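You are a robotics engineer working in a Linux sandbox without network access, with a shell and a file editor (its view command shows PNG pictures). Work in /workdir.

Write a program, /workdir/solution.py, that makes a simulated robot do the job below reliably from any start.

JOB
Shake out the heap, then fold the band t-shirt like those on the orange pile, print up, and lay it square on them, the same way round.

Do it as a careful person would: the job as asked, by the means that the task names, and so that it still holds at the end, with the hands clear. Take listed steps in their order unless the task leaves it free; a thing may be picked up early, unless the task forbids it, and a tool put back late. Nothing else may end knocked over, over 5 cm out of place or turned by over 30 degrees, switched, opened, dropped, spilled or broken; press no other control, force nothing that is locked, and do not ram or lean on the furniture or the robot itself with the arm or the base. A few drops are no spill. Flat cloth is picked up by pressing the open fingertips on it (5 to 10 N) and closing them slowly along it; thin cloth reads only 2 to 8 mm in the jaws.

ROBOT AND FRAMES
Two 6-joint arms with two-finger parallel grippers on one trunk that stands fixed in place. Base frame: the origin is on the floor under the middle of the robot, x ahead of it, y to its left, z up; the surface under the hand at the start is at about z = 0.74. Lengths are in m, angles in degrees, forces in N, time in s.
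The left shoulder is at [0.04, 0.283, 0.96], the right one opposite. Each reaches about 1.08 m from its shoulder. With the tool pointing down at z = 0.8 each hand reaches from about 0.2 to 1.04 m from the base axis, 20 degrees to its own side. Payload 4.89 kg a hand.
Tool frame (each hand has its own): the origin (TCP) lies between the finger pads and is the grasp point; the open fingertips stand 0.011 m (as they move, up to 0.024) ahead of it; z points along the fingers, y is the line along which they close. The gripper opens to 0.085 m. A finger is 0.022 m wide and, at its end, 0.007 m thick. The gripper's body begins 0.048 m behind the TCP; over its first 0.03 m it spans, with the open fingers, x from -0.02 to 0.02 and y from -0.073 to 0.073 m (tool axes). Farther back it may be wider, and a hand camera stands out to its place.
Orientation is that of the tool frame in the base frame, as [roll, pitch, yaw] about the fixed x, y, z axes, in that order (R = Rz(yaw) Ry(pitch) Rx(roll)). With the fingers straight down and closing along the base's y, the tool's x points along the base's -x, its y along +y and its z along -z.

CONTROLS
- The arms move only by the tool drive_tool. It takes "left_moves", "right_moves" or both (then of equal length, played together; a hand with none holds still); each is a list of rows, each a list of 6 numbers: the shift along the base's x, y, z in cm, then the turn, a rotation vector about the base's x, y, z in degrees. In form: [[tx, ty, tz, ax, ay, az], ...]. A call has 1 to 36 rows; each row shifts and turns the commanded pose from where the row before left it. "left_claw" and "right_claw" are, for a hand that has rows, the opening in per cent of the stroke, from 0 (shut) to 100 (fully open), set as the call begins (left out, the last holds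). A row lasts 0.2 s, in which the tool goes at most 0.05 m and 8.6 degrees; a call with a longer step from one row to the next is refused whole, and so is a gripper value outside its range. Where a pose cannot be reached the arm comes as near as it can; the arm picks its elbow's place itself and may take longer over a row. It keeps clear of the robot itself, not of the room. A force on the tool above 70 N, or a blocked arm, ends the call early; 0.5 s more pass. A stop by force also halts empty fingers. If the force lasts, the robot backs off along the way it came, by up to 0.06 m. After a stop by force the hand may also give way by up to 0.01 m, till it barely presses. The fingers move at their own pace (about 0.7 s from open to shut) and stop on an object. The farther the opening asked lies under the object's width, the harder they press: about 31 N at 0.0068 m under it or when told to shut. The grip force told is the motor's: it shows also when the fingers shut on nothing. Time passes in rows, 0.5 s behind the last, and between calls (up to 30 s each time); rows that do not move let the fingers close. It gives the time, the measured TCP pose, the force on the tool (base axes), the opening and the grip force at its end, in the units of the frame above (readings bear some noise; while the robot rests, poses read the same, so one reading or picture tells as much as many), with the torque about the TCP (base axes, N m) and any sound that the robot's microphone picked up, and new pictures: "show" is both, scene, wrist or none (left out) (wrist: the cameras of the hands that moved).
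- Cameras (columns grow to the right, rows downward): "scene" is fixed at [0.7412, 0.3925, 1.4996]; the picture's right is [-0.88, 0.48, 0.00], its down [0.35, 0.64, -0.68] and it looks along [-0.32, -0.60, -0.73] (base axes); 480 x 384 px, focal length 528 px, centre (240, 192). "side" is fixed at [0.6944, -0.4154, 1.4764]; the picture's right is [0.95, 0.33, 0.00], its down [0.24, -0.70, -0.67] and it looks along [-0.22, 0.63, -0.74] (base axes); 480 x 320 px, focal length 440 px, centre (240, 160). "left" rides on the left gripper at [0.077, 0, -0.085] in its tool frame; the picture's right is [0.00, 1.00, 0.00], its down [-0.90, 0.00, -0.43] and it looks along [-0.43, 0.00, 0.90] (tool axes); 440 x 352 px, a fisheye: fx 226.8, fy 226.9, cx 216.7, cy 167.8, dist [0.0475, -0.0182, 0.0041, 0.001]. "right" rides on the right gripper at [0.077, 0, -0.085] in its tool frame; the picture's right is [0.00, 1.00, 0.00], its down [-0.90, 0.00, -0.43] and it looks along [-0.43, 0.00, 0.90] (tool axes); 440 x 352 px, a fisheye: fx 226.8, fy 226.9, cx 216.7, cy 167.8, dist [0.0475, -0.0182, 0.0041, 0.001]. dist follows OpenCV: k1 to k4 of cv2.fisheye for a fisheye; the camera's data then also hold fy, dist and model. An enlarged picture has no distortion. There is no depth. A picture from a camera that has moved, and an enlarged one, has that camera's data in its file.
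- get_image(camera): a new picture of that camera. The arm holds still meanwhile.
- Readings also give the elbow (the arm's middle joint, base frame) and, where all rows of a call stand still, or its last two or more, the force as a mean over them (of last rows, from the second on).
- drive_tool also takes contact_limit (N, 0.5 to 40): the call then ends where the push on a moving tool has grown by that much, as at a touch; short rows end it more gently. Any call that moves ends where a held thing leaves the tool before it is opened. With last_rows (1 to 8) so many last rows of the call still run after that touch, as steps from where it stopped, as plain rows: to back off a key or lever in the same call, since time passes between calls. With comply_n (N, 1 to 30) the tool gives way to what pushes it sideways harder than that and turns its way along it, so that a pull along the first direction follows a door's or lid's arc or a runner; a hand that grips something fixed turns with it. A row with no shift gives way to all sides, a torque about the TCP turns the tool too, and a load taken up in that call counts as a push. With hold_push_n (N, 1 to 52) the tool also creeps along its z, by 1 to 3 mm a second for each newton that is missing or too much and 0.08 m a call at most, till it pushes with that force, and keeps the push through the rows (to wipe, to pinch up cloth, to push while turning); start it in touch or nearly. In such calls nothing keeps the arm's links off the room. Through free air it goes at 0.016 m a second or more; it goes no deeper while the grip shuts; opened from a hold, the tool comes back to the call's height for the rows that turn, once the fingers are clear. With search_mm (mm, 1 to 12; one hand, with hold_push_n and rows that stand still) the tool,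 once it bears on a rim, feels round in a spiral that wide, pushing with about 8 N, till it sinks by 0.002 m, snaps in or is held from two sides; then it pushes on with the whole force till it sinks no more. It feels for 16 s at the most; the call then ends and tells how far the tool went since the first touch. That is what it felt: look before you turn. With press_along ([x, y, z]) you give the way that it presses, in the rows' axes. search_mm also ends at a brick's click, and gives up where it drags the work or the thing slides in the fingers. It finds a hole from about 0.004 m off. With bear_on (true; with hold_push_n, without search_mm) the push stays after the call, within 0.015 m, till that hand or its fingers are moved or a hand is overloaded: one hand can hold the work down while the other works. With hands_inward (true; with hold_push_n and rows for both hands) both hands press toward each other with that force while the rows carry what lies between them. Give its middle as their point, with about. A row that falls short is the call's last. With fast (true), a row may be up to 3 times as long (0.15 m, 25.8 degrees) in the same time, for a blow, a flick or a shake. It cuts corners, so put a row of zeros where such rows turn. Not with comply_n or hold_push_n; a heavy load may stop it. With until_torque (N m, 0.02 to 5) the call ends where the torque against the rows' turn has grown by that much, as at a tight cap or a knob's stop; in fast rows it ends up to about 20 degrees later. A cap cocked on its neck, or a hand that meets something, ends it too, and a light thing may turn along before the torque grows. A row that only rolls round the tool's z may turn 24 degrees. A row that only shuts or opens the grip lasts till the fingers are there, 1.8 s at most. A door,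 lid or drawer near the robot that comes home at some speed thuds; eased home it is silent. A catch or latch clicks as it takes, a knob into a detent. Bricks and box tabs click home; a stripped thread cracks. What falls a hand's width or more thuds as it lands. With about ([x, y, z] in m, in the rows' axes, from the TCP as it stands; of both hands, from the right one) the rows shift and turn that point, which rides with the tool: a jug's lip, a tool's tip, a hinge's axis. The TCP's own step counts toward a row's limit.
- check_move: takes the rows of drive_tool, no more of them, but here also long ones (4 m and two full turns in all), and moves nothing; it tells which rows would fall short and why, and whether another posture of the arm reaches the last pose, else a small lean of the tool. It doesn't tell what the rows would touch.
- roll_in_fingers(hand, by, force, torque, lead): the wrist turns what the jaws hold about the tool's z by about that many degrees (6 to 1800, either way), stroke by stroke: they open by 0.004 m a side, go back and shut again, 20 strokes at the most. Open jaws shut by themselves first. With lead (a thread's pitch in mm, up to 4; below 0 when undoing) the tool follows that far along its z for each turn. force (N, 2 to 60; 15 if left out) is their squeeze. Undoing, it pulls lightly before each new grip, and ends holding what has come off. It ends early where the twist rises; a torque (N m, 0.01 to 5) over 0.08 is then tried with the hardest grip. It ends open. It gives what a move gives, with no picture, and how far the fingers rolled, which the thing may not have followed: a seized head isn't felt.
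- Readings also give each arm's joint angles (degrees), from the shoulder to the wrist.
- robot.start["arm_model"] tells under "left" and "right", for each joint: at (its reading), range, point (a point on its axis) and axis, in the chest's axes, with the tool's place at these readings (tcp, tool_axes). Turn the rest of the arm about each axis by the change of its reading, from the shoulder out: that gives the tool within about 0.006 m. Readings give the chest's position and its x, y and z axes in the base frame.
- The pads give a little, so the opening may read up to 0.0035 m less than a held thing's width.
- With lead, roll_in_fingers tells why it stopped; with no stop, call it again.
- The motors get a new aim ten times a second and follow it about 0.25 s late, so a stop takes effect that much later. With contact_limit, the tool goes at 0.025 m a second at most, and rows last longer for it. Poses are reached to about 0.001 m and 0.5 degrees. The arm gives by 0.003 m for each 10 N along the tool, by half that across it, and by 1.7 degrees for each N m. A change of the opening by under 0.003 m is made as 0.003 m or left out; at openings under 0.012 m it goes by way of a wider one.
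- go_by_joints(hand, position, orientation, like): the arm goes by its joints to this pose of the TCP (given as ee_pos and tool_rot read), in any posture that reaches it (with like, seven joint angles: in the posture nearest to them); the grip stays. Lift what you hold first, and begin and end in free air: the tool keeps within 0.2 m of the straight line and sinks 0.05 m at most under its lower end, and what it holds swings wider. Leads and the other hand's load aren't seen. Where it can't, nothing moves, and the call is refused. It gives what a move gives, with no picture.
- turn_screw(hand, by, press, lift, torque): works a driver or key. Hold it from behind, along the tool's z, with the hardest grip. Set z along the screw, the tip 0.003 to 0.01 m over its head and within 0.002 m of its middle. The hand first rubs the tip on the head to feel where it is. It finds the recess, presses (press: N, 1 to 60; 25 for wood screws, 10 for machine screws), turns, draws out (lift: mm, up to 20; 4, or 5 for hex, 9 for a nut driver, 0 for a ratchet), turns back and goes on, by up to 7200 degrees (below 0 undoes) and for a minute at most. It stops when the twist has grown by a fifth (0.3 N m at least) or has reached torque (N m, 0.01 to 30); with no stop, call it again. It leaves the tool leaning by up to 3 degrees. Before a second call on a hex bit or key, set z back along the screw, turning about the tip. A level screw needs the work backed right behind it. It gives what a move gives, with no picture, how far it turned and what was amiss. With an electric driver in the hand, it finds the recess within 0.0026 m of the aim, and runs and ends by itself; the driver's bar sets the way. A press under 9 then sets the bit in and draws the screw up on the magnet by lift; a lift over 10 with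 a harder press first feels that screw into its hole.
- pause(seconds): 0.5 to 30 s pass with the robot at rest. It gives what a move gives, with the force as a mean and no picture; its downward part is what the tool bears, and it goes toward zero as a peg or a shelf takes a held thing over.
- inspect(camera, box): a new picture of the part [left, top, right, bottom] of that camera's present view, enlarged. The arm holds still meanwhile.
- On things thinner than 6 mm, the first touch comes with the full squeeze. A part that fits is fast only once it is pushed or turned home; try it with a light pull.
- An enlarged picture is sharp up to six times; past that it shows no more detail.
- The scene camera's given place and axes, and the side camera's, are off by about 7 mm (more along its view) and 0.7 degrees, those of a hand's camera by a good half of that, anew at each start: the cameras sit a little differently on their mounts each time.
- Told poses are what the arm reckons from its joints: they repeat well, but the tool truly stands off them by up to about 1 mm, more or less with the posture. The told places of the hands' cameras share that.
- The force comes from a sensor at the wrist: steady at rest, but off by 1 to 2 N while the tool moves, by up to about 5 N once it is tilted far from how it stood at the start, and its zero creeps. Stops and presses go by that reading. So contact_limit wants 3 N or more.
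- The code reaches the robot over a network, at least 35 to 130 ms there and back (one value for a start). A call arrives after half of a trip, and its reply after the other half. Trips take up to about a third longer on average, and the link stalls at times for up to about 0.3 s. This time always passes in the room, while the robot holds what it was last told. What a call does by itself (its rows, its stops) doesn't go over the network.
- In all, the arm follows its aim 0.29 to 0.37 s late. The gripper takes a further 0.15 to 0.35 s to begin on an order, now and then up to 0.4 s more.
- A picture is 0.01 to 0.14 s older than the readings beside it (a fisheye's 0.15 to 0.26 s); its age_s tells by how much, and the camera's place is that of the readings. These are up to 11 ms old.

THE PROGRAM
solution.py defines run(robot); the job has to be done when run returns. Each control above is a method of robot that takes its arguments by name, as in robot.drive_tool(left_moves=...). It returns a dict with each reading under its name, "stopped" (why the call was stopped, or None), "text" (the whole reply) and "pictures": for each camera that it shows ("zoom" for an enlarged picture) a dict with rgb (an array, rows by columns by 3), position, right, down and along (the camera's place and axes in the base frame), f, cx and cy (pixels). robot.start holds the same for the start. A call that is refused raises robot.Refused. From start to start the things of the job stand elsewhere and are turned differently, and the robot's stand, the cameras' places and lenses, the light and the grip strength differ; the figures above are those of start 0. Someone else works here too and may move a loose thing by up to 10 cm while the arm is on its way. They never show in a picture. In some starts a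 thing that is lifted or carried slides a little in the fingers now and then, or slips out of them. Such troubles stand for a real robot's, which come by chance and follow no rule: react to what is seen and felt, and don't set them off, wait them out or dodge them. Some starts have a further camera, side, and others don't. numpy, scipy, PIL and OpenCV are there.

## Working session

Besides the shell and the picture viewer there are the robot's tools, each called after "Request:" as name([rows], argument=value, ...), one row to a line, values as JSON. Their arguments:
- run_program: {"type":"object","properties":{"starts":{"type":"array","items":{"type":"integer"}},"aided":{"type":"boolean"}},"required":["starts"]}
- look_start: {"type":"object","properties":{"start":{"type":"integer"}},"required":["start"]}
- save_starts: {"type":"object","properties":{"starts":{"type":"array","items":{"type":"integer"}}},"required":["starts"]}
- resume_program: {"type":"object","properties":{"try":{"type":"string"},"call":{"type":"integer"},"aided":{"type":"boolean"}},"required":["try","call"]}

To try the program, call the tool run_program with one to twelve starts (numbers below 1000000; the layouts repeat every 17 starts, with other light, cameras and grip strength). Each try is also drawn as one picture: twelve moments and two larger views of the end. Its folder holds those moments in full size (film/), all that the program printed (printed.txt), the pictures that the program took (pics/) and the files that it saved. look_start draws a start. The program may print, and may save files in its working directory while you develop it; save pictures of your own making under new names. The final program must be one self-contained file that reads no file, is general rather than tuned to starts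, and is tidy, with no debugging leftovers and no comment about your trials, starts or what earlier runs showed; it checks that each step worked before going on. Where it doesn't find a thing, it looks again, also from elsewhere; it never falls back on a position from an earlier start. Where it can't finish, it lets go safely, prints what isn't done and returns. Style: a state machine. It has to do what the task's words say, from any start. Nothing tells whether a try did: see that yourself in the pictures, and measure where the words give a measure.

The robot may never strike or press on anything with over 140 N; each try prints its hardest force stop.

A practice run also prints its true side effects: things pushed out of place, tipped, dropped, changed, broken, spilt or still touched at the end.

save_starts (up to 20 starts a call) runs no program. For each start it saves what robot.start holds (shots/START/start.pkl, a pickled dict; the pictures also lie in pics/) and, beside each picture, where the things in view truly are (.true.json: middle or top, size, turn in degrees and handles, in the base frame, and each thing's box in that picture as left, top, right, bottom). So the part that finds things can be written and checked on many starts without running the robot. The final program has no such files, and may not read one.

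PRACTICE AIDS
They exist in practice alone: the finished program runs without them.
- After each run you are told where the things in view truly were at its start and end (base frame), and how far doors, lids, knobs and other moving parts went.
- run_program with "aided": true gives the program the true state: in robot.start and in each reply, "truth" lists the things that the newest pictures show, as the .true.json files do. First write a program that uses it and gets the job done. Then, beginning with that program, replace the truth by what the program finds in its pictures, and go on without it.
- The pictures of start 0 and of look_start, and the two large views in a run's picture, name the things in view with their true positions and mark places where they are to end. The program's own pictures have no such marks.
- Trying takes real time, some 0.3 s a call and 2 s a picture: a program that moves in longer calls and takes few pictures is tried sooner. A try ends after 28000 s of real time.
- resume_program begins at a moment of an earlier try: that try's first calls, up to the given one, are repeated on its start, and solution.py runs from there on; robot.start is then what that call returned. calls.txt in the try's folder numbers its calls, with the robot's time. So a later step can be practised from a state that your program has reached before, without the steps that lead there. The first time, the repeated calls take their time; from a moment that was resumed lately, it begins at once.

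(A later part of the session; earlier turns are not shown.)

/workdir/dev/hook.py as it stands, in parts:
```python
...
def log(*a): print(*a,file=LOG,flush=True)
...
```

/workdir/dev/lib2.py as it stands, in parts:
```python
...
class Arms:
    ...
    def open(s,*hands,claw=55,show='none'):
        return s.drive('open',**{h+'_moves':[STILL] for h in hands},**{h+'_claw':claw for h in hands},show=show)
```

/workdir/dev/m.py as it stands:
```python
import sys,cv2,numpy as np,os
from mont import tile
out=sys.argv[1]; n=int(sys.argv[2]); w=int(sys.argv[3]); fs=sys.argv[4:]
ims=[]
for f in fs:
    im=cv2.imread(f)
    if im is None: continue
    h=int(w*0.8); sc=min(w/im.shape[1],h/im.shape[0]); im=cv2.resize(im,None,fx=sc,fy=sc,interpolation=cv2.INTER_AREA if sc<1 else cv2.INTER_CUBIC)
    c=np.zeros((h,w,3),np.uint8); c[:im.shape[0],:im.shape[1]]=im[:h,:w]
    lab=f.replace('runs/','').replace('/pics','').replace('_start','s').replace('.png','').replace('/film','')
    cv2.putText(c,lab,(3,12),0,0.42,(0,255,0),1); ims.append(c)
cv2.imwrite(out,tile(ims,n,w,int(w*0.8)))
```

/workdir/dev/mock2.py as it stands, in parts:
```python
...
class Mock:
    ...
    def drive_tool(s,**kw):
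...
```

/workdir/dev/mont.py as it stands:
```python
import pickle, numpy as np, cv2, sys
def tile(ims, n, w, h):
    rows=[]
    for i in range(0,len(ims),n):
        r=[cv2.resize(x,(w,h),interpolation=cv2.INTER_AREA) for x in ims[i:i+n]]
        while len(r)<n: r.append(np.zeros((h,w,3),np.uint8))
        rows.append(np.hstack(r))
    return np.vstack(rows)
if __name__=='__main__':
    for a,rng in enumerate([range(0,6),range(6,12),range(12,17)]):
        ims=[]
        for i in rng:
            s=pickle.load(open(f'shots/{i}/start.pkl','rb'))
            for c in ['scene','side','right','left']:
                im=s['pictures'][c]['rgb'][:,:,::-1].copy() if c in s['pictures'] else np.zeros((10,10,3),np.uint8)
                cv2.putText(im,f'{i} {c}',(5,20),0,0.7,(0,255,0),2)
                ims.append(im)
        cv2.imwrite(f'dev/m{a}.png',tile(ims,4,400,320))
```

View /workdir/dev/v.png

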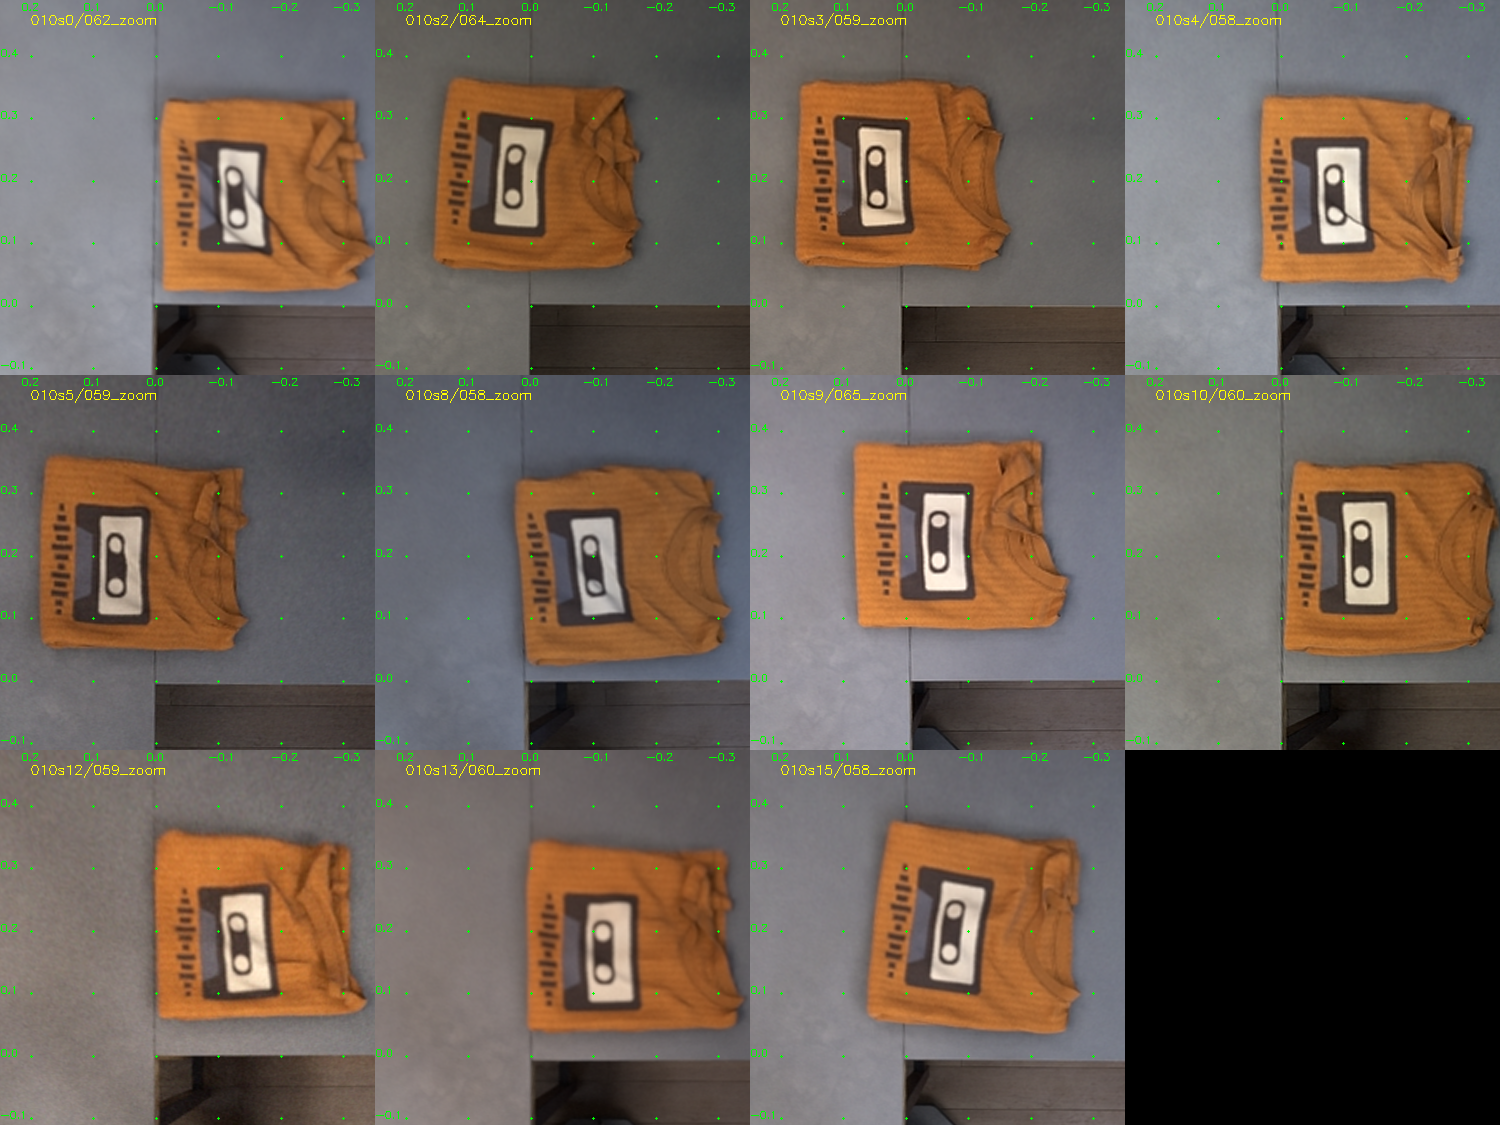

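View /workdir/dev/m1.png

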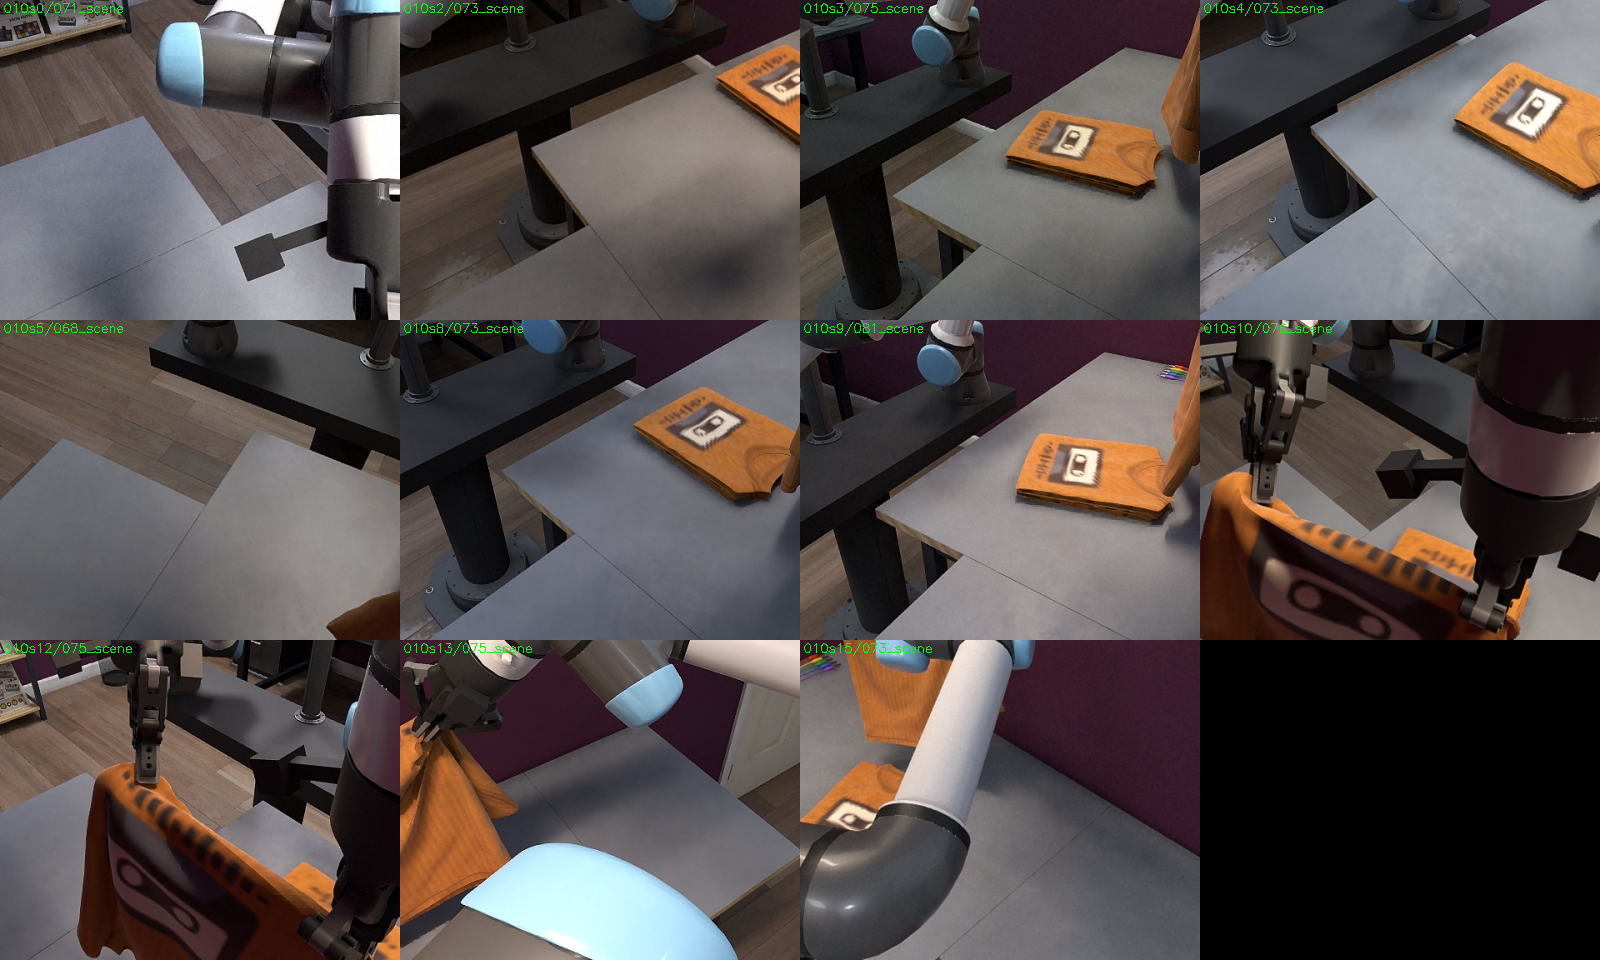

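```bash
cd /workdir; cat > dev/tr.py <<'E'
import sys,ast,numpy as np,re
run=sys.argv[1]; pat=sys.argv[2]
for k in sys.argv[3:]:
    print('==',k); tag=''; seen=None
    for l in open(f'/workdir/runs/{run}_start{k}/log.txt'):
        if l.startswith('['): tag=l[:40]; full=l
        if l.startswith('      T') and re.search(pat,tag):
            d=ast.literal_eval(l[8:]); o=d['own_corners']+[d['neck']]
            if o!=seen: print(tag[:28].ljust(28),' '.join('(%.3f %.3f %.3f)'%tuple(p) for p in o),d['top_z'],d['lies_open'])
            seen=o
E
python dev/tr.py 010 'assess|carry|tidy' 0 2 5 8 13 15; grep -E 'fold_length|carry' runs/010_start5/log.txt | grep -v check_move | cut -c1-250;  python dev/m.py dev/m1.png 4 400 runs/010_start{0,5,10,12}/film/* 2>/dev/null; ls runs/010_start0/film
```

```text
== 0
[28] assess/look n9 clk 69.7 (0.772 -0.384 0.742) (0.506 -0.346 0.742) (0.374 0.177 0.741) (0.696 0.124 0.748) (0.735 0.299 0.742) 0.777 0.73
[35] assess/look n9 clk 83.3 (0.679 -0.377 0.742) (0.549 -0.344 0.758) (0.701 0.156 0.771) (0.628 0.117 0.745) (0.665 0.289 0.742) 0.781 0.53
[45] assess/look n11 clk 108 (0.684 -0.378 0.746) (0.547 -0.361 0.757) (0.657 -0.237 0.745) (0.591 -0.211 0.754) (0.602 -0.360 0.762) 0.802 0.28
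[52] carry n26 clk 126.7 (+6 (0.685 0.645 0.834) (0.632 0.446 0.846) (0.629 0.398 0.948) (0.675 0.577 0.977) (0.683 0.482 0.895) 1.202 0.09
[53] carry/dbg get_image
    (0.684 0.644 0.834) (0.630 0.446 0.846) (0.629 0.398 0.948) (0.675 0.576 0.977) (0.682 0.482 0.896) 1.202 0.09
[59] tidy n5 clk 139.2 (+1.7 (0.668 0.660 0.785) (0.593 0.451 0.789) (0.493 0.437 0.792) (0.517 0.627 0.784) (0.588 0.522 0.787) 0.822 0.31
== 2
[28] assess/look n9 clk 74.6 (0.822 -0.467 0.751) (0.589 -0.450 0.742) (0.438 0.059 0.741) (0.765 0.038 0.748) (0.788 0.194 0.742) 0.779 0.7
[35] assess/look n9 clk 90.7 (0.737 -0.458 0.754) (0.574 -0.441 0.755) (0.718 0.053 0.775) (0.687 0.032 0.745) (0.706 0.185 0.742) 0.783 0.51
[45] assess/look n10 clk 113 (0.725 -0.308 0.747) (0.609 -0.296 0.758) (0.686 -0.145 0.752) (0.676 -0.159 0.768) (0.692 -0.284 0.769) 0.804 0.26
[52] carry n25 clk 131.9 (+6 (0.672 0.574 0.849) (0.708 0.398 0.861) (0.706 0.426 0.971) (0.678 0.534 0.992) (0.729 0.467 0.908) 1.206 0.09
[53] carry/dbg get_image
    (0.673 0.573 0.849) (0.709 0.397 0.861) (0.706 0.426 0.971) (0.678 0.534 0.992) (0.730 0.467 0.908) 1.206 0.09
[59] tidy n5 clk 145.1 (+1.7 (0.624 0.576 0.781) (0.638 0.384 0.783) (0.533 0.419 0.792) (0.496 0.523 0.796) (0.603 0.484 0.786) 0.832 0.29
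== 5
[25] assess/look n9 clk 64.7 (0.830 -0.516 0.765) (0.538 -0.481 0.743) (0.428 0.041 0.741) (0.766 -0.014 0.747) (0.784 0.155 0.742) 0.77 0.76
[32] assess/look n9 clk 79.6 (0.735 -0.510 0.764) (0.647 -0.479 0.754) (0.779 0.010 0.774) (0.688 -0.019 0.745) (0.704 0.149 0.742) 0.774 0.53
[42] assess/look n9 clk 99.1 (0.756 -0.335 0.756) (0.666 -0.314 0.751) (0.737 -0.152 0.754) (0.675 -0.162 0.756) (0.672 -0.312 0.753) 0.789 0.27
[49] carry n22 clk 116.9 (+6 (0.709 0.427 0.836) (0.683 0.250 0.835) (0.706 0.250 0.933) (0.677 0.381 0.977) (0.724 0.271 0.904) 1.201 0.09
[50] carry/dbg get_image
    (0.712 0.426 0.836) (0.683 0.250 0.835) (0.706 0.250 0.933) (0.678 0.381 0.977) (0.723 0.271 0.904) 1.201 0.09
[56] tidy n5 clk 128.2 (+1.8 (0.675 0.448 0.784) (0.647 0.265 0.793) (0.565 0.281 0.790) (0.521 0.405 0.784) (0.609 0.299 0.789) 0.82 0.31
== 8
[25] assess/look n9 clk 63.4 (0.815 -0.316 0.744) (0.569 -0.311 0.742) (0.420 0.200 0.741) (0.756 0.180 0.747) (0.772 0.340 0.742) 0.772 0.72
[32] assess/look n9 clk 81.9 (0.712 -0.312 0.745) (0.602 -0.309 0.766) (0.739 0.202 0.759) (0.673 0.167 0.745) (0.687 0.326 0.742) 0.774 0.52
[42] assess/look n11 clk 100 (0.711 -0.297 0.743) (0.609 -0.299 0.753) (0.714 -0.154 0.753) (0.656 -0.135 0.750) (0.685 -0.291 0.751) 0.796 0.27
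[54] carry n23 clk 127.1 (+5 (0.745 0.551 0.819) (0.768 0.342 0.859) (0.784 0.338 0.972) (0.724 0.490 0.987) (0.794 0.385 0.913) 1.209 0.09
[55] carry/dbg get_image
    (0.745 0.543 0.819) (0.776 0.342 0.859) (0.788 0.338 0.973) (0.723 0.489 0.987) (0.797 0.386 0.914) 1.209 0.09
[65] tidy n5 clk 148.8 (+1.7 (0.680 0.784 0.772) (0.659 0.568 0.788) (0.569 0.573 0.795) (0.517 0.727 0.784) (0.622 0.638 0.785) 0.824 0.32
== 13
[25] assess/look n9 clk 66.3 (0.768 -0.269 0.751) (0.491 -0.240 0.742) (0.365 0.288 0.742) (0.695 0.236 0.750) (0.727 0.404 0.742) 0.771 0.77
[32] assess/look n9 clk 81.8 (0.675 -0.257 0.751) (0.572 -0.235 0.757) (0.720 0.266 0.759) (0.602 0.238 0.746) (0.629 0.404 0.742) 0.774 0.52
[42] assess/look n12 clk 106 (0.686 -0.256 0.753) (0.587 -0.248 0.754) (0.682 -0.095 0.750) (0.592 -0.098 0.761) (0.613 -0.244 0.769) 0.79 0.26
[54] carry n22 clk 137.9 (+6 (0.710 0.504 0.840) (0.724 0.255 0.875) (0.747 0.344 0.949) (0.721 0.451 0.975) (0.764 0.349 0.915) 1.209 0.1
[55] carry/dbg get_image
    (0.710 0.504 0.840) (0.723 0.255 0.875) (0.746 0.344 0.949) (0.721 0.451 0.975) (0.763 0.349 0.915) 1.209 0.1
[65] tidy n5 clk 160.2 (+1.6 (0.617 0.846 0.795) (0.578 0.589 0.751) (0.541 0.672 0.791) (0.481 0.774 0.784) (0.579 0.687 0.785) 0.824 0.31
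== 15
[25] assess/look n9 clk 67.2 (0.743 -0.399 0.754) (0.501 -0.377 0.746) (0.395 0.136 0.741) (0.717 0.081 0.746) (0.741 0.258 0.742) 0.771 0.74
[32] assess/look n9 clk 86.9 (0.689 -0.390 0.755) (0.549 -0.372 0.757) (0.689 0.105 0.764) (0.648 0.080 0.746) (0.667 0.257 0.742) 0.771 0.54
[42] assess/look n11 clk 107 (0.699 -0.364 0.754) (0.562 -0.351 0.750) (0.656 -0.199 0.746) (0.637 -0.203 0.753) (0.633 -0.349 0.747) 0.793 0.28
[54] carry n23 clk 133.3 (+5 (0.726 0.443 0.837) (0.820 0.209 0.879) (0.791 0.287 0.974) (0.756 0.405 0.970) (0.812 0.312 0.911) 1.214 0.11
[55] carry/dbg get_image
    (0.736 0.446 0.837) (0.830 0.213 0.879) (0.797 0.289 0.973) (0.757 0.407 0.969) (0.819 0.314 0.911) 1.214 0.11
[65] tidy n5 clk 155.6 (+1.8 (0.577 0.750 0.789) (0.654 0.460 0.754) (0.554 0.515 0.784) (0.479 0.653 0.784) (0.612 0.598 0.784) 0.821 0.31
[34] fold_length/pinch_end n6 clk 81.9 (+2.3) real 2 | l [0.8292, 0.1218, 0.9636] F[0.2, 0.5, -0.1] op 0.0471 ff 0.0 | r [0.4778, 0.0203, 0.9076] F[1.1, -1.1, -0.5] op 0.0467 ff 0.1 
[35] fold_length/pinch_end/pinch n2 clk 83.2 (+1.3) real 4 | l [0.829, 0.1221, 0.8337] F[-0.4, 0.6, 0.3] op 0.0471 ff 0.0 | r [0.5951, 0.1437, 0.8364] F[0.4, -0.9, -1.0] op 0.0467 ff 0.1 
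[36] fold_length/pinch_end/pinch n4 clk 84.8 (+1.6) real 13 | l [0.83, 0.1199, 0.7662] F[0.2, 0.3, 3.0] op 0.0477 ff 0.7 | r [0.5952, 0.1436, 0.7679] F[0.3, -0.6, 2.5] op 0.0471 ff 1.1 
[37] fold_length/pinch_end/pinch/claws n1 clk 87.4 (+2.6) real 62 | l [0.8303, 0.1201, 0.7682] F[-1.4, 1.2, 7.1] op 0.0036 ff 25.1 | r [0.5955, 0.1436, 0.7695] F[1.3, -1.1, 4.5] op 0.0036 ff 24.5 
[39] fold_length n22 clk 92.7 (+5.3) real 102 | l [0.7977, -0.2665, 0.7962] F[0.3, 1.7, 0.2] op 0.0032 ff 24.8 | r [0.5637, -0.274, 0.7904] F[1.9, 0.0, 0.2] op 0.0032 ff 25.0 
[40] fold_length/withdraw/release/claws n1 clk 94.2 (+1.5) real 26 | l [0.7981, -0.2662, 0.7961] F[1.1, 1.1, -0.5] op 0.0467 ff 0.0 | r [0.5636, -0.2738, 0.7894] F[0.6, -0.7, -0.6] op 0.0467 ff 0.0 
[41] fold_length/withdraw n3 clk 95.6 (+1.4) real 24 | l [0.7567, -0.2342, 0.9348] F[0.7, 0.9, -0.8] op 0.0467 ff 0.1 | r [0.5078, -0.3066, 0.9285] F[1.1, -0.4, 0.2] op 0.0467 ff 0.1 
[44] carry/look n4 clk 100.8 (+1.7) real 3 | l [0.4697, 0.3678, 1.1932] F[-0.2, 0.4, 0.0] op 0.0851 ff 0.0 | r [0.6796, -0.1613, 1.2233] F[0.0, -0.5, 0.8] op 0.0851 ff 0.1 
[45] carry/pinch_end n7 clk 103.2 (+2.4) real 2 | l [0.8232, -0.0296, 0.9679] F[0.1, 0.9, 0.2] op 0.0471 ff 0.0 | r [0.4484, -0.1359, 0.9088] F[1.4, 0.3, -0.2] op 0.0471 ff 0.1 
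[46] carry/pinch_end/pinch n2 clk 105.4 (+2.2) real 3 | l [0.8251, -0.0308, 0.8359] F[-0.2, 0.3, 0.6] op 0.0471 ff 0.0 | r [0.5852, -0.0351, 0.8384] F[-0.2, -0.4, -0.1] op 0.0471 ff 0.1 
[47] carry/pinch_end/pinch n4 clk 107.0 (+1.6) real 19 | l [0.8253, -0.031, 0.7703] F[-0.8, 0.2, 6.6] op 0.0481 ff 0.6 | r [0.5849, -0.0328, 0.7719] F[1.0, 1.4, 6.2] op 0.0477 ff 0.9 
[48] carry/pinch_end/pinch/claws n1 clk 110.4 (+3.4) real 121 | l [0.8253, -0.0317, 0.7728] F[-2.1, -0.5, 10.4] op 0.0087 ff 24.9 | r [0.5861, -0.0341, 0.7735] F[3.5, -1.4, 10.2] op 0.0061 ff 19.2 
[49] carry n22 clk 116.9 (+6.5) real 133 | l [0.7011, 0.4516, 1.1933] F[-0.3, -0.2, -1.0] op 0.0068 ff 20.4 | r [0.659, 0.2152, 1.2012] F[0.4, -0.6, -1.2] op 0.0051 ff 17.1 
[50] carry/dbg get_image
[52] carry n14 clk 120.7 (+3.8) real 113 | l [0.3632, 0.5037, 0.8178] F[1.9, -1.1, 3.3] op 0.0072 ff 21.8 | r [0.3381, 0.265, 0.8197] F[3.0, 1.9, 1.7] op 0.0051 ff 17.0 
[53] carry/withdraw/release/claws n1 clk 122.7 (+2.0) real 59 | l [0.363, 0.5034, 0.8174] F[-0.3, 0.3, 0.7] op 0.0471 ff 0.1 | r [0.3373, 0.2647, 0.8182] F[1.1, 0.7, 0.8] op 0.0464 ff 0.0 
[54] carry/withdraw n3 clk 124.0 (+1.3) real 19 | l [0.3573, 0.5049, 0.9714] F[-0.2, 0.2, -0.2] op 0.0471 ff 0.1 | r [0.3933, 0.2161, 0.9449] F[0.2, 1.2, 0.3] op 0.0464 ff 0.0 
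00_0s.png
01_11s.png
02_23s.png
03_38s.png
04_55s.png
05_67s.png
06_74s.png
07_86s.png
08_101s.png
09_115s.png
10_127s.png
11_139s.png
```

```bash
cd /workdir; cp -r src src_010; cat > solution.py <<'E'
import time
def run(robot):
    print('begin', time.time() % 10000, robot.start['clock'], list(robot.start)[:40])
    for i in range(6):
        robot.drive_tool(left_moves=[[0, 0, 0.5, 0, 0, 0]] * 5)
    print('end', time.time() % 10000)
E
head -12 runs/009_start7/calls.txt | cut -c1-200; python -c "import time; print(time.time()%10000)"
```

```text
1 1.6 s drive_tool
2 3.5 s drive_tool
3 4.8 s drive_tool
4 7.6 s drive_tool
5 10.1 s drive_tool
6 12.4 s drive_tool
7 16.3 s drive_tool
8 17.5 s drive_tool
9 17.5 s get_image
10 20.9 s drive_tool
11 23.7 s drive_tool
12 23.8 s get_image
8487.226104736328
```

Request:
resume_program(try="009_start7", call=3, aided=true)

```text
start 7: the program ran to its end; ended at 15 s after 6 calls; force stops 0; side effects: none; picture: runs/011_start7/film.png
truly, at the start (base frame, m): band t-shirt middle [0.706, 0.147, 0.784], its own corners (two of the hem, then the upper outer ends) [[0.686, 0.239, 0.744], [0.727, 0.139, 0.742], [0.568, 0.21, 0.752], [0.757, 0.223, 0.741]], the middle of its top edge [0.689, 0.033, 0.744], 12% lying open
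truly, at the end (base frame, m): band t-shirt middle [0.706, 0.147, 0.784], its own corners (two of the hem, then the upper outer ends) [[0.686, 0.239, 0.744], [0.727, 0.139, 0.742], [0.568, 0.21, 0.752], [0.757, 0.223, 0.741]], the middle of its top edge [0.689, 0.033, 0.744], 12% lying open
begin 8545.01687836647 4.8 ['stopped', 'text', 'clock', 'left_ee_pos', 'left_tool_rot', 'left_ft_force', 'left_moment', 'left_opening', 'left_finger_force', 'left_joint angles', 'left_elbow', 'right_ee_pos', 'right_tool_rot', 'right_ft_force', 'right_moment', 'right_opening', 'right_finger_force', 'right_joint angles', 'right_elbow', "left joints allow a turn about the tool's z of", "right joints allow a turn about the tool's z of", 'chest position', 'chest axes', 'truth', 'pictures', 'arm_model']
end 8554.537425518036
```

Request:
resume_program(try="009_start13", call=3, aided=true)

```text
start 13: the program ran to its end; ended at 15 s after 6 calls; force stops 0; side effects: none; picture: runs/012_start13/film.png
truly, at the start (base frame, m): band t-shirt middle [0.681, 0.043, 0.784], its own corners (two of the hem, then the upper outer ends) [[0.677, 0.137, 0.744], [0.7, 0.032, 0.742], [0.556, 0.129, 0.752], [0.744, 0.109, 0.741]], the middle of its top edge [0.644, -0.066, 0.744], 12% lying open
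truly, at the end (base frame, m): band t-shirt middle [0.681, 0.043, 0.784], its own corners (two of the hem, then the upper outer ends) [[0.677, 0.137, 0.744], [0.7, 0.032, 0.742], [0.556, 0.129, 0.752], [0.744, 0.109, 0.741]], the middle of its top edge [0.644, -0.066, 0.744], 12% lying open
begin 8628.073431491852 4.6 ['stopped', 'text', 'clock', 'left_ee_pos', 'left_tool_rot', 'left_ft_force', 'left_moment', 'left_opening', 'left_finger_force', 'left_joint angles', 'left_elbow', 'right_ee_pos', 'right_tool_rot', 'right_ft_force', 'right_moment', 'right_opening', 'right_finger_force', 'right_joint angles', 'right_elbow', "left joints allow a turn about the tool's z of", "right joints allow a turn about the tool's z of", 'chest position', 'chest axes', 'truth', 'pictures', 'arm_model']
end 8637.723069667816
```

```bash
cd /workdir && ls && wc -l src/*.py dev/*.py && cat src/a_geo.py && cat src/c_arm.py
```

```text
dev
pics
runs
shots
solution.py
src
src_006
src_010
start0
    84 src/a_geo.py
   180 src/b_see.py
   217 src/c_arm.py
   431 src/d_job.py
    15 dev/c1.py
    38 dev/clr.py
    22 dev/dry.py
    10 dev/e1.py
    16 dev/e2.py
    63 dev/e3.py
   106 dev/e4.py
    16 dev/g1.py
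    13 dev/g2.py
    22 dev/geo.py
    51 dev/hook.py
    53 dev/lib0.py
   122 dev/lib1.py
   147 dev/lib2.py
    12 dev/m.py
    16 dev/m4.py
    27 dev/mock.py
    81 dev/mock2.py
    18 dev/mont.py
    11 dev/o.py
    15 dev/o2.py
    24 dev/p1.py
    15 dev/p2.py
    13 dev/p3.py
    18 dev/p4.py
    11 dev/r1.py
     8 dev/sel.py
    22 dev/t1.py
    31 dev/tab.py
    10 dev/tr.py
     3 dev/var.py
  1941 total
"""Shake out the t-shirt, fold it like those on the pile and lay it on them."""
import math

import cv2
import numpy as np
from scipy.spatial.transform import Rotation

HANDS = ('left', 'right')
TABLE_Z = 0.74
PILE_Z = 0.779


class Trouble(Exception):
    """A step did not work."""


class Moved(Trouble):
    """The cloth no longer lies where it was seen."""


# ---------------------------------------------------------------- plane geometry

def unit(v):
    v = np.asarray(v, float)
    return v / (np.linalg.norm(v) + 1e-12)


def heading(v):
    return math.degrees(math.atan2(v[1], v[0]))


def toward(angle):
    return np.array([math.cos(math.radians(angle)), math.sin(math.radians(angle))])


def wrap(angle):
    return (angle + 180) % 360 - 180


def left_of(v):
    return np.array([-v[1], v[0]])


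def extreme(points, direction):
    return points[np.argmax(points @ np.asarray(direction, float))]


class Frame:
    """Axes in the table's plane: the first along `angle`, the second to its left."""

    def __init__(self, origin, angle):
        self.origin = np.asarray(origin, float)
        self.angle = angle
        self.ahead = toward(angle)
        self.left = left_of(self.ahead)

    def at(self, ahead, left):
        return self.origin + ahead * self.ahead + left * self.left

    def world(self, points):
        return self.origin + np.asarray(points) @ np.array([self.ahead, self.left])

    def local(self, points):
        return (np.asarray(points) - self.origin) @ np.array([self.ahead, self.left]).T

    def pose(self, ahead, left, z, yaw=0., tilt=0.):
        return np.r_[self.at(ahead, left), z, self.angle + yaw, tilt]


class Box(Frame):
    """The smallest rectangle round some points, with its first axis nearest to `direction`."""

    def __init__(self, points, direction):
        centre, _, angle = cv2.minAreaRect(np.float32(points * 1000))
        angle = max((angle + 90 * k for k in range(4)), key=lambda a: toward(a) @ direction)
        super().__init__(np.array(centre) / 1000, wrap(angle))
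        self.length, self.width = np.ptp(self.local(points), axis=0)
        self.fill = cv2.contourArea(np.float32(points)) / (self.length * self.width)

    def corners(self, margin=0.):
        half = np.array([self.length, self.width]) / 2 + margin
        return self.world(half * [[1, 1], [1, -1], [-1, -1], [-1, 1]])


# ---------------------------------------------------------------- arms
# A pose is [x, y, z, yaw, tilt] of the shut fingertips. At yaw 0 the fingers close along the base's y;
# tilt tips them forward. Near the ends of its reach a hand also leans away from or toward its arm's base.

UP = np.array([0., 0., 1.])
RAISE = np.array([0., 0., 1., 0., 0.])
STILL = [0.] * 6
TIP = 0.0232
SIDE = {'left': 1, 'right': -1}
BASE = {hand: np.array([0.06, 0.42 * side, 0.96]) for hand, side in SIDE.items()}
LONGEST, NEAREST = 0.798, 0.31
PINCH_CLAW = 55


def turning(axis, degrees):
    return cv2.Rodrigues(np.asarray(axis, float) * math.radians(degrees))[0]


def tool_axes(hand, pose, lean=0.):
    out = unit(pose[:2] - BASE[hand][:2])
    return (turning([out[1], -out[0], 0], lean) @ turning(UP, pose[3]) @ turning([0, -1, 0], pose[4])
            @ np.diag([-1., 1., -1.]))


def tool_point(pose, axes):
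    return pose[:3] - TIP * axes[:, 2] + UP * (0.011 * abs(axes[2, 0]) + 0.025 * abs(axes[2, 1]))


def extension(hand, pose, lean=0.):
    """How far the arm has to stretch, and how far its wrist is from the axis of its base."""
    axes = tool_axes(hand, pose, lean)
    wrist = tool_point(pose, axes) - 0.242 * axes[:, 2] - BASE[hand]
    radius = math.hypot(wrist[0], wrist[1])
    plane = math.atan2(wrist[1], wrist[0]) + SIDE[hand] * math.asin(min(1., 0.134 / radius))
    normal = SIDE[hand] * np.array([math.sin(plane), -math.cos(plane), 0])
    forearm_end = wrist - 0.134 * normal - 0.1 * SIDE[hand] * unit(np.cross(normal, axes[:, 2]))
    return np.linalg.norm(forearm_end), radius


def distance(hand, point):
    return np.linalg.norm(point[..., :2] - BASE[hand][:2], axis=-1)


def lean_for(hand, pose):
    """The least lean with which a pose lies within the arm's reach."""
    stretch, radius = extension(hand, pose)
    if radius < NEAREST:
        return next((a for a in range(-2, -50, -2) if extension(hand, pose, a)[1] >= NEAREST), -50)
    best = (stretch, 0)
    for lean in range(3, 112, 3):
        if best[0] < LONGEST:
            break
        best = min(best, (extension(hand, pose, lean)[0], lean))
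    return best[1]


def pinch_pose(hand, point, yaw, tilt=0., z=TABLE_Z):
    """A pose within reach, near the asked one, in which both fingertips meet the table together."""
    off = wrap(yaw - heading(point - BASE[hand][:2]))
    forward = 1 if abs(off) < 90 else -1
    spare = abs(off) if forward > 0 else 180 - abs(off)
    choices = []
    for swing in range(0, 91, 10):
        for extra in range(-35, 36, 5):
            pose = np.r_[point, z, yaw - np.sign(off) * forward * min(swing, spare), tilt + extra]
            stretch, radius = extension(hand, pose)
            if stretch < LONGEST and radius >= NEAREST and abs(pose[4]) <= 36:
                choices.append((swing + abs(extra), pose))
        if choices and min(cost for cost, _ in choices) <= swing + 10:
            break
    if not choices:
        raise Trouble('the cloth is out of reach')
    return min(choices, key=lambda choice: choice[0])[1]


def look_pose(hand, point, z, yaw):
    """A pose at height z whose camera has the point in the middle of its clear view."""
    pose = np.r_[point, z, yaw, 0.]
    for _ in range(8):
        axes = tool_axes(hand, pose, lean_for(hand, pose))
        camera = tool_point(pose, axes) + axes @ [0.077, 0, -0.085]
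        ray = axes @ [-0.165, 0, 0.986]
        seen = camera + ray * (TABLE_Z - camera[2]) / min(ray[2], -0.5)
        pose[:2] += 0.4 * (point - seen[:2])
    return pose


class Arms:
    """Moves the hands along paths of poses and keeps track of what they hold."""

    def __init__(self, robot):
        self.robot = robot
        self.last = robot.start
        self.holding = set()
        self.point, self.axes, self.pose, self.lean = {}, {}, {}, {}
        for hand in HANDS:
            self.pose[hand] = np.zeros(5)
            self.read(hand)
            self.pose[hand][3] = heading(self.axes[hand][:, 1]) - 90
            self.lean[hand] = 0

    def read(self, hand):
        self.point[hand] = np.array(self.last[hand + '_ee_pos'], float)
        self.axes[hand] = Rotation.from_euler('xyz', self.last[hand + '_tool_rot'], degrees=True).as_matrix()
        self.pose[hand][:3] += self.point[hand] - tool_point(self.pose[hand], self.axes[hand])

    def rows(self, paths, speed):
        """Rows that lead the hands through their poses together. A pose may leave out its last numbers."""
        scale = 3 if speed > 0.245 else 1
        rows = {hand: [] for hand in paths}
        for index in range(max(map(len, paths.values()))):
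            goals, leans, count = {}, {}, 1
            for hand, path in paths.items():
                goal = self.pose[hand].copy()
                if index < len(path):
                    goal[:len(path[index])] = path[index]
                goals[hand], leans[hand] = goal, lean_for(hand, goal)
                change = np.r_[goal - self.pose[hand], leans[hand] - self.lean[hand]]
                count = max(count, math.ceil(np.linalg.norm(change[:3]) / (0.2 * speed) - 1e-6),
                            math.ceil(np.linalg.norm(change[3:]) / (8.2 * scale)))
            for share in np.arange(1, count + 1) / count:
                steps = {}
                for hand in paths:
                    pose = self.pose[hand] + share * (goals[hand] - self.pose[hand])
                    lean = self.lean[hand] + share * (leans[hand] - self.lean[hand])
                    needed = lean_for(hand, pose)
                    if needed:
                        lean = max(lean, needed) if needed > 0 else min(lean, needed)
                    axes = tool_axes(hand, pose, lean)
                    point = tool_point(pose, axes)
                    turn = Rotation.from_matrix(axes @ self.axes[hand].T).as_rotvec(degrees=True)
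                    steps[hand] = np.r_[100 * (point - self.point[hand]), turn]
                    self.point[hand], self.axes[hand] = point, axes
                size = max(max(np.linalg.norm(s[:3]) / 4.99, np.linalg.norm(s[3:]) / 8.55) for s in steps.values())
                parts = max(1, math.ceil(size / scale))
                for hand in paths:
                    rows[hand] += [np.round(steps[hand] / parts, 4).tolist()] * parts
            self.pose.update(goals)
            self.lean.update(leans)
        return rows

    def drive(self, rows, claw=None, **options):
        if claw is not None:
            options.update({hand + '_claw': claw for hand in rows if hand not in self.holding})
        self.last = self.robot.drive_tool(**{hand + '_moves': rows[hand] for hand in rows}, **options)
        return self.last

    def move(self, speed=0.24, rest=0, claw=None, look=False, press=False, contact_limit=None, **paths):
        """Go along the paths; `claw` is for the empty hands. Gives the moved hands' pictures if asked."""
        rows = {hand: moves + [STILL] * rest for hand, moves in self.rows(paths, speed).items()}
        goals = {hand: [self.pose[hand].copy()] for hand in paths}
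        options = {'contact_limit': contact_limit} if contact_limit else {'fast': speed > 0.245}
        count = max(map(len, rows.values()))
        for first in range(0, count, 36):
            show = 'wrist' if look and first + 36 >= count else 'none'
            reply = self.drive({hand: rows[hand][first:first + 36] for hand in rows}, claw, show=show, **options)
            if reply['stopped']:
                break
        miss = max(np.linalg.norm(self.point[hand] - reply[hand + '_ee_pos']) for hand in paths)
        if reply['stopped'] or miss > (0.02 if press else 0.003):
            for hand in paths:
                self.read(hand)
        self.check_hold()
        if contact_limit or not (reply['stopped'] or miss > 0.02):
            return reply.get('pictures')
        if speed > 0.245 and not self.holding & set(paths):
            return self.move(0.2, 1, claw, look, **goals)
        raise Trouble('a move ended early')

    def gripped(self, hand):
        return self.last[hand + '_opening'] >= 0.001

    def check_hold(self):
        lost = {hand for hand in self.holding if not self.gripped(hand)}
        self.holding -= lost
        if lost:
            raise Trouble('the cloth is not in the fingers')

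    def claws(self, hands, claw):
        self.drive({hand: [STILL] for hand in hands}, claw)

    def release(self, *hands):
        self.holding -= set(hands)
        self.claws(hands, PINCH_CLAW)

    def pinch(self, poses, view, middle, firm=False):
        """Pinch up the cloth at the poses, provided that it still lies as in the view.

        A hand that comes up empty tries again a little nearer to the cloth's middle.
        """
        pictures = self.move(0.55, claw=PINCH_CLAW, look=True,
                             **{hand: [pose + 0.07 * RAISE] for hand, pose in poses.items()})
        if min(changed(view, View(pictures[hand], pose, 0.07), pose[:2]) for hand, pose in poses.items()) > 0.25:
            raise Moved('the cloth was moved')
        for hand in poses:
            self.read(hand)
        empty = dict(poses)
        for _ in range(3):
            self.move(press=True, **{hand: [pose + h * RAISE for h in (0.02, 0.005, 0)] for hand, pose in empty.items()})
            self.claws(empty, 0)
            weak = [hand for hand in empty if self.gripped(hand) and self.last[hand + '_finger_force'] < 8]
            if firm and weak:
                self.move(press=True, **{hand: [empty[hand] + 0.003 * RAISE] for hand in weak})
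                self.claws(weak, 17)
                self.claws(weak, 0)
            self.holding |= {hand for hand in empty if self.gripped(hand)}
            empty = {hand: pose for hand, pose in empty.items() if hand not in self.holding}
            if not empty:
                return
            self.move(rest=2, claw=PINCH_CLAW, **{hand: [pose + 0.03 * RAISE] for hand, pose in empty.items()})
            empty = {hand: pose + np.r_[0.008 * unit(middle - pose[:2]), -0.001, 0, 0] for hand, pose in empty.items()}
        raise Trouble('the cloth could not be pinched up')

    def span(self):
        return np.linalg.norm(self.pose['left'][:3] - self.pose['right'][:3])
```

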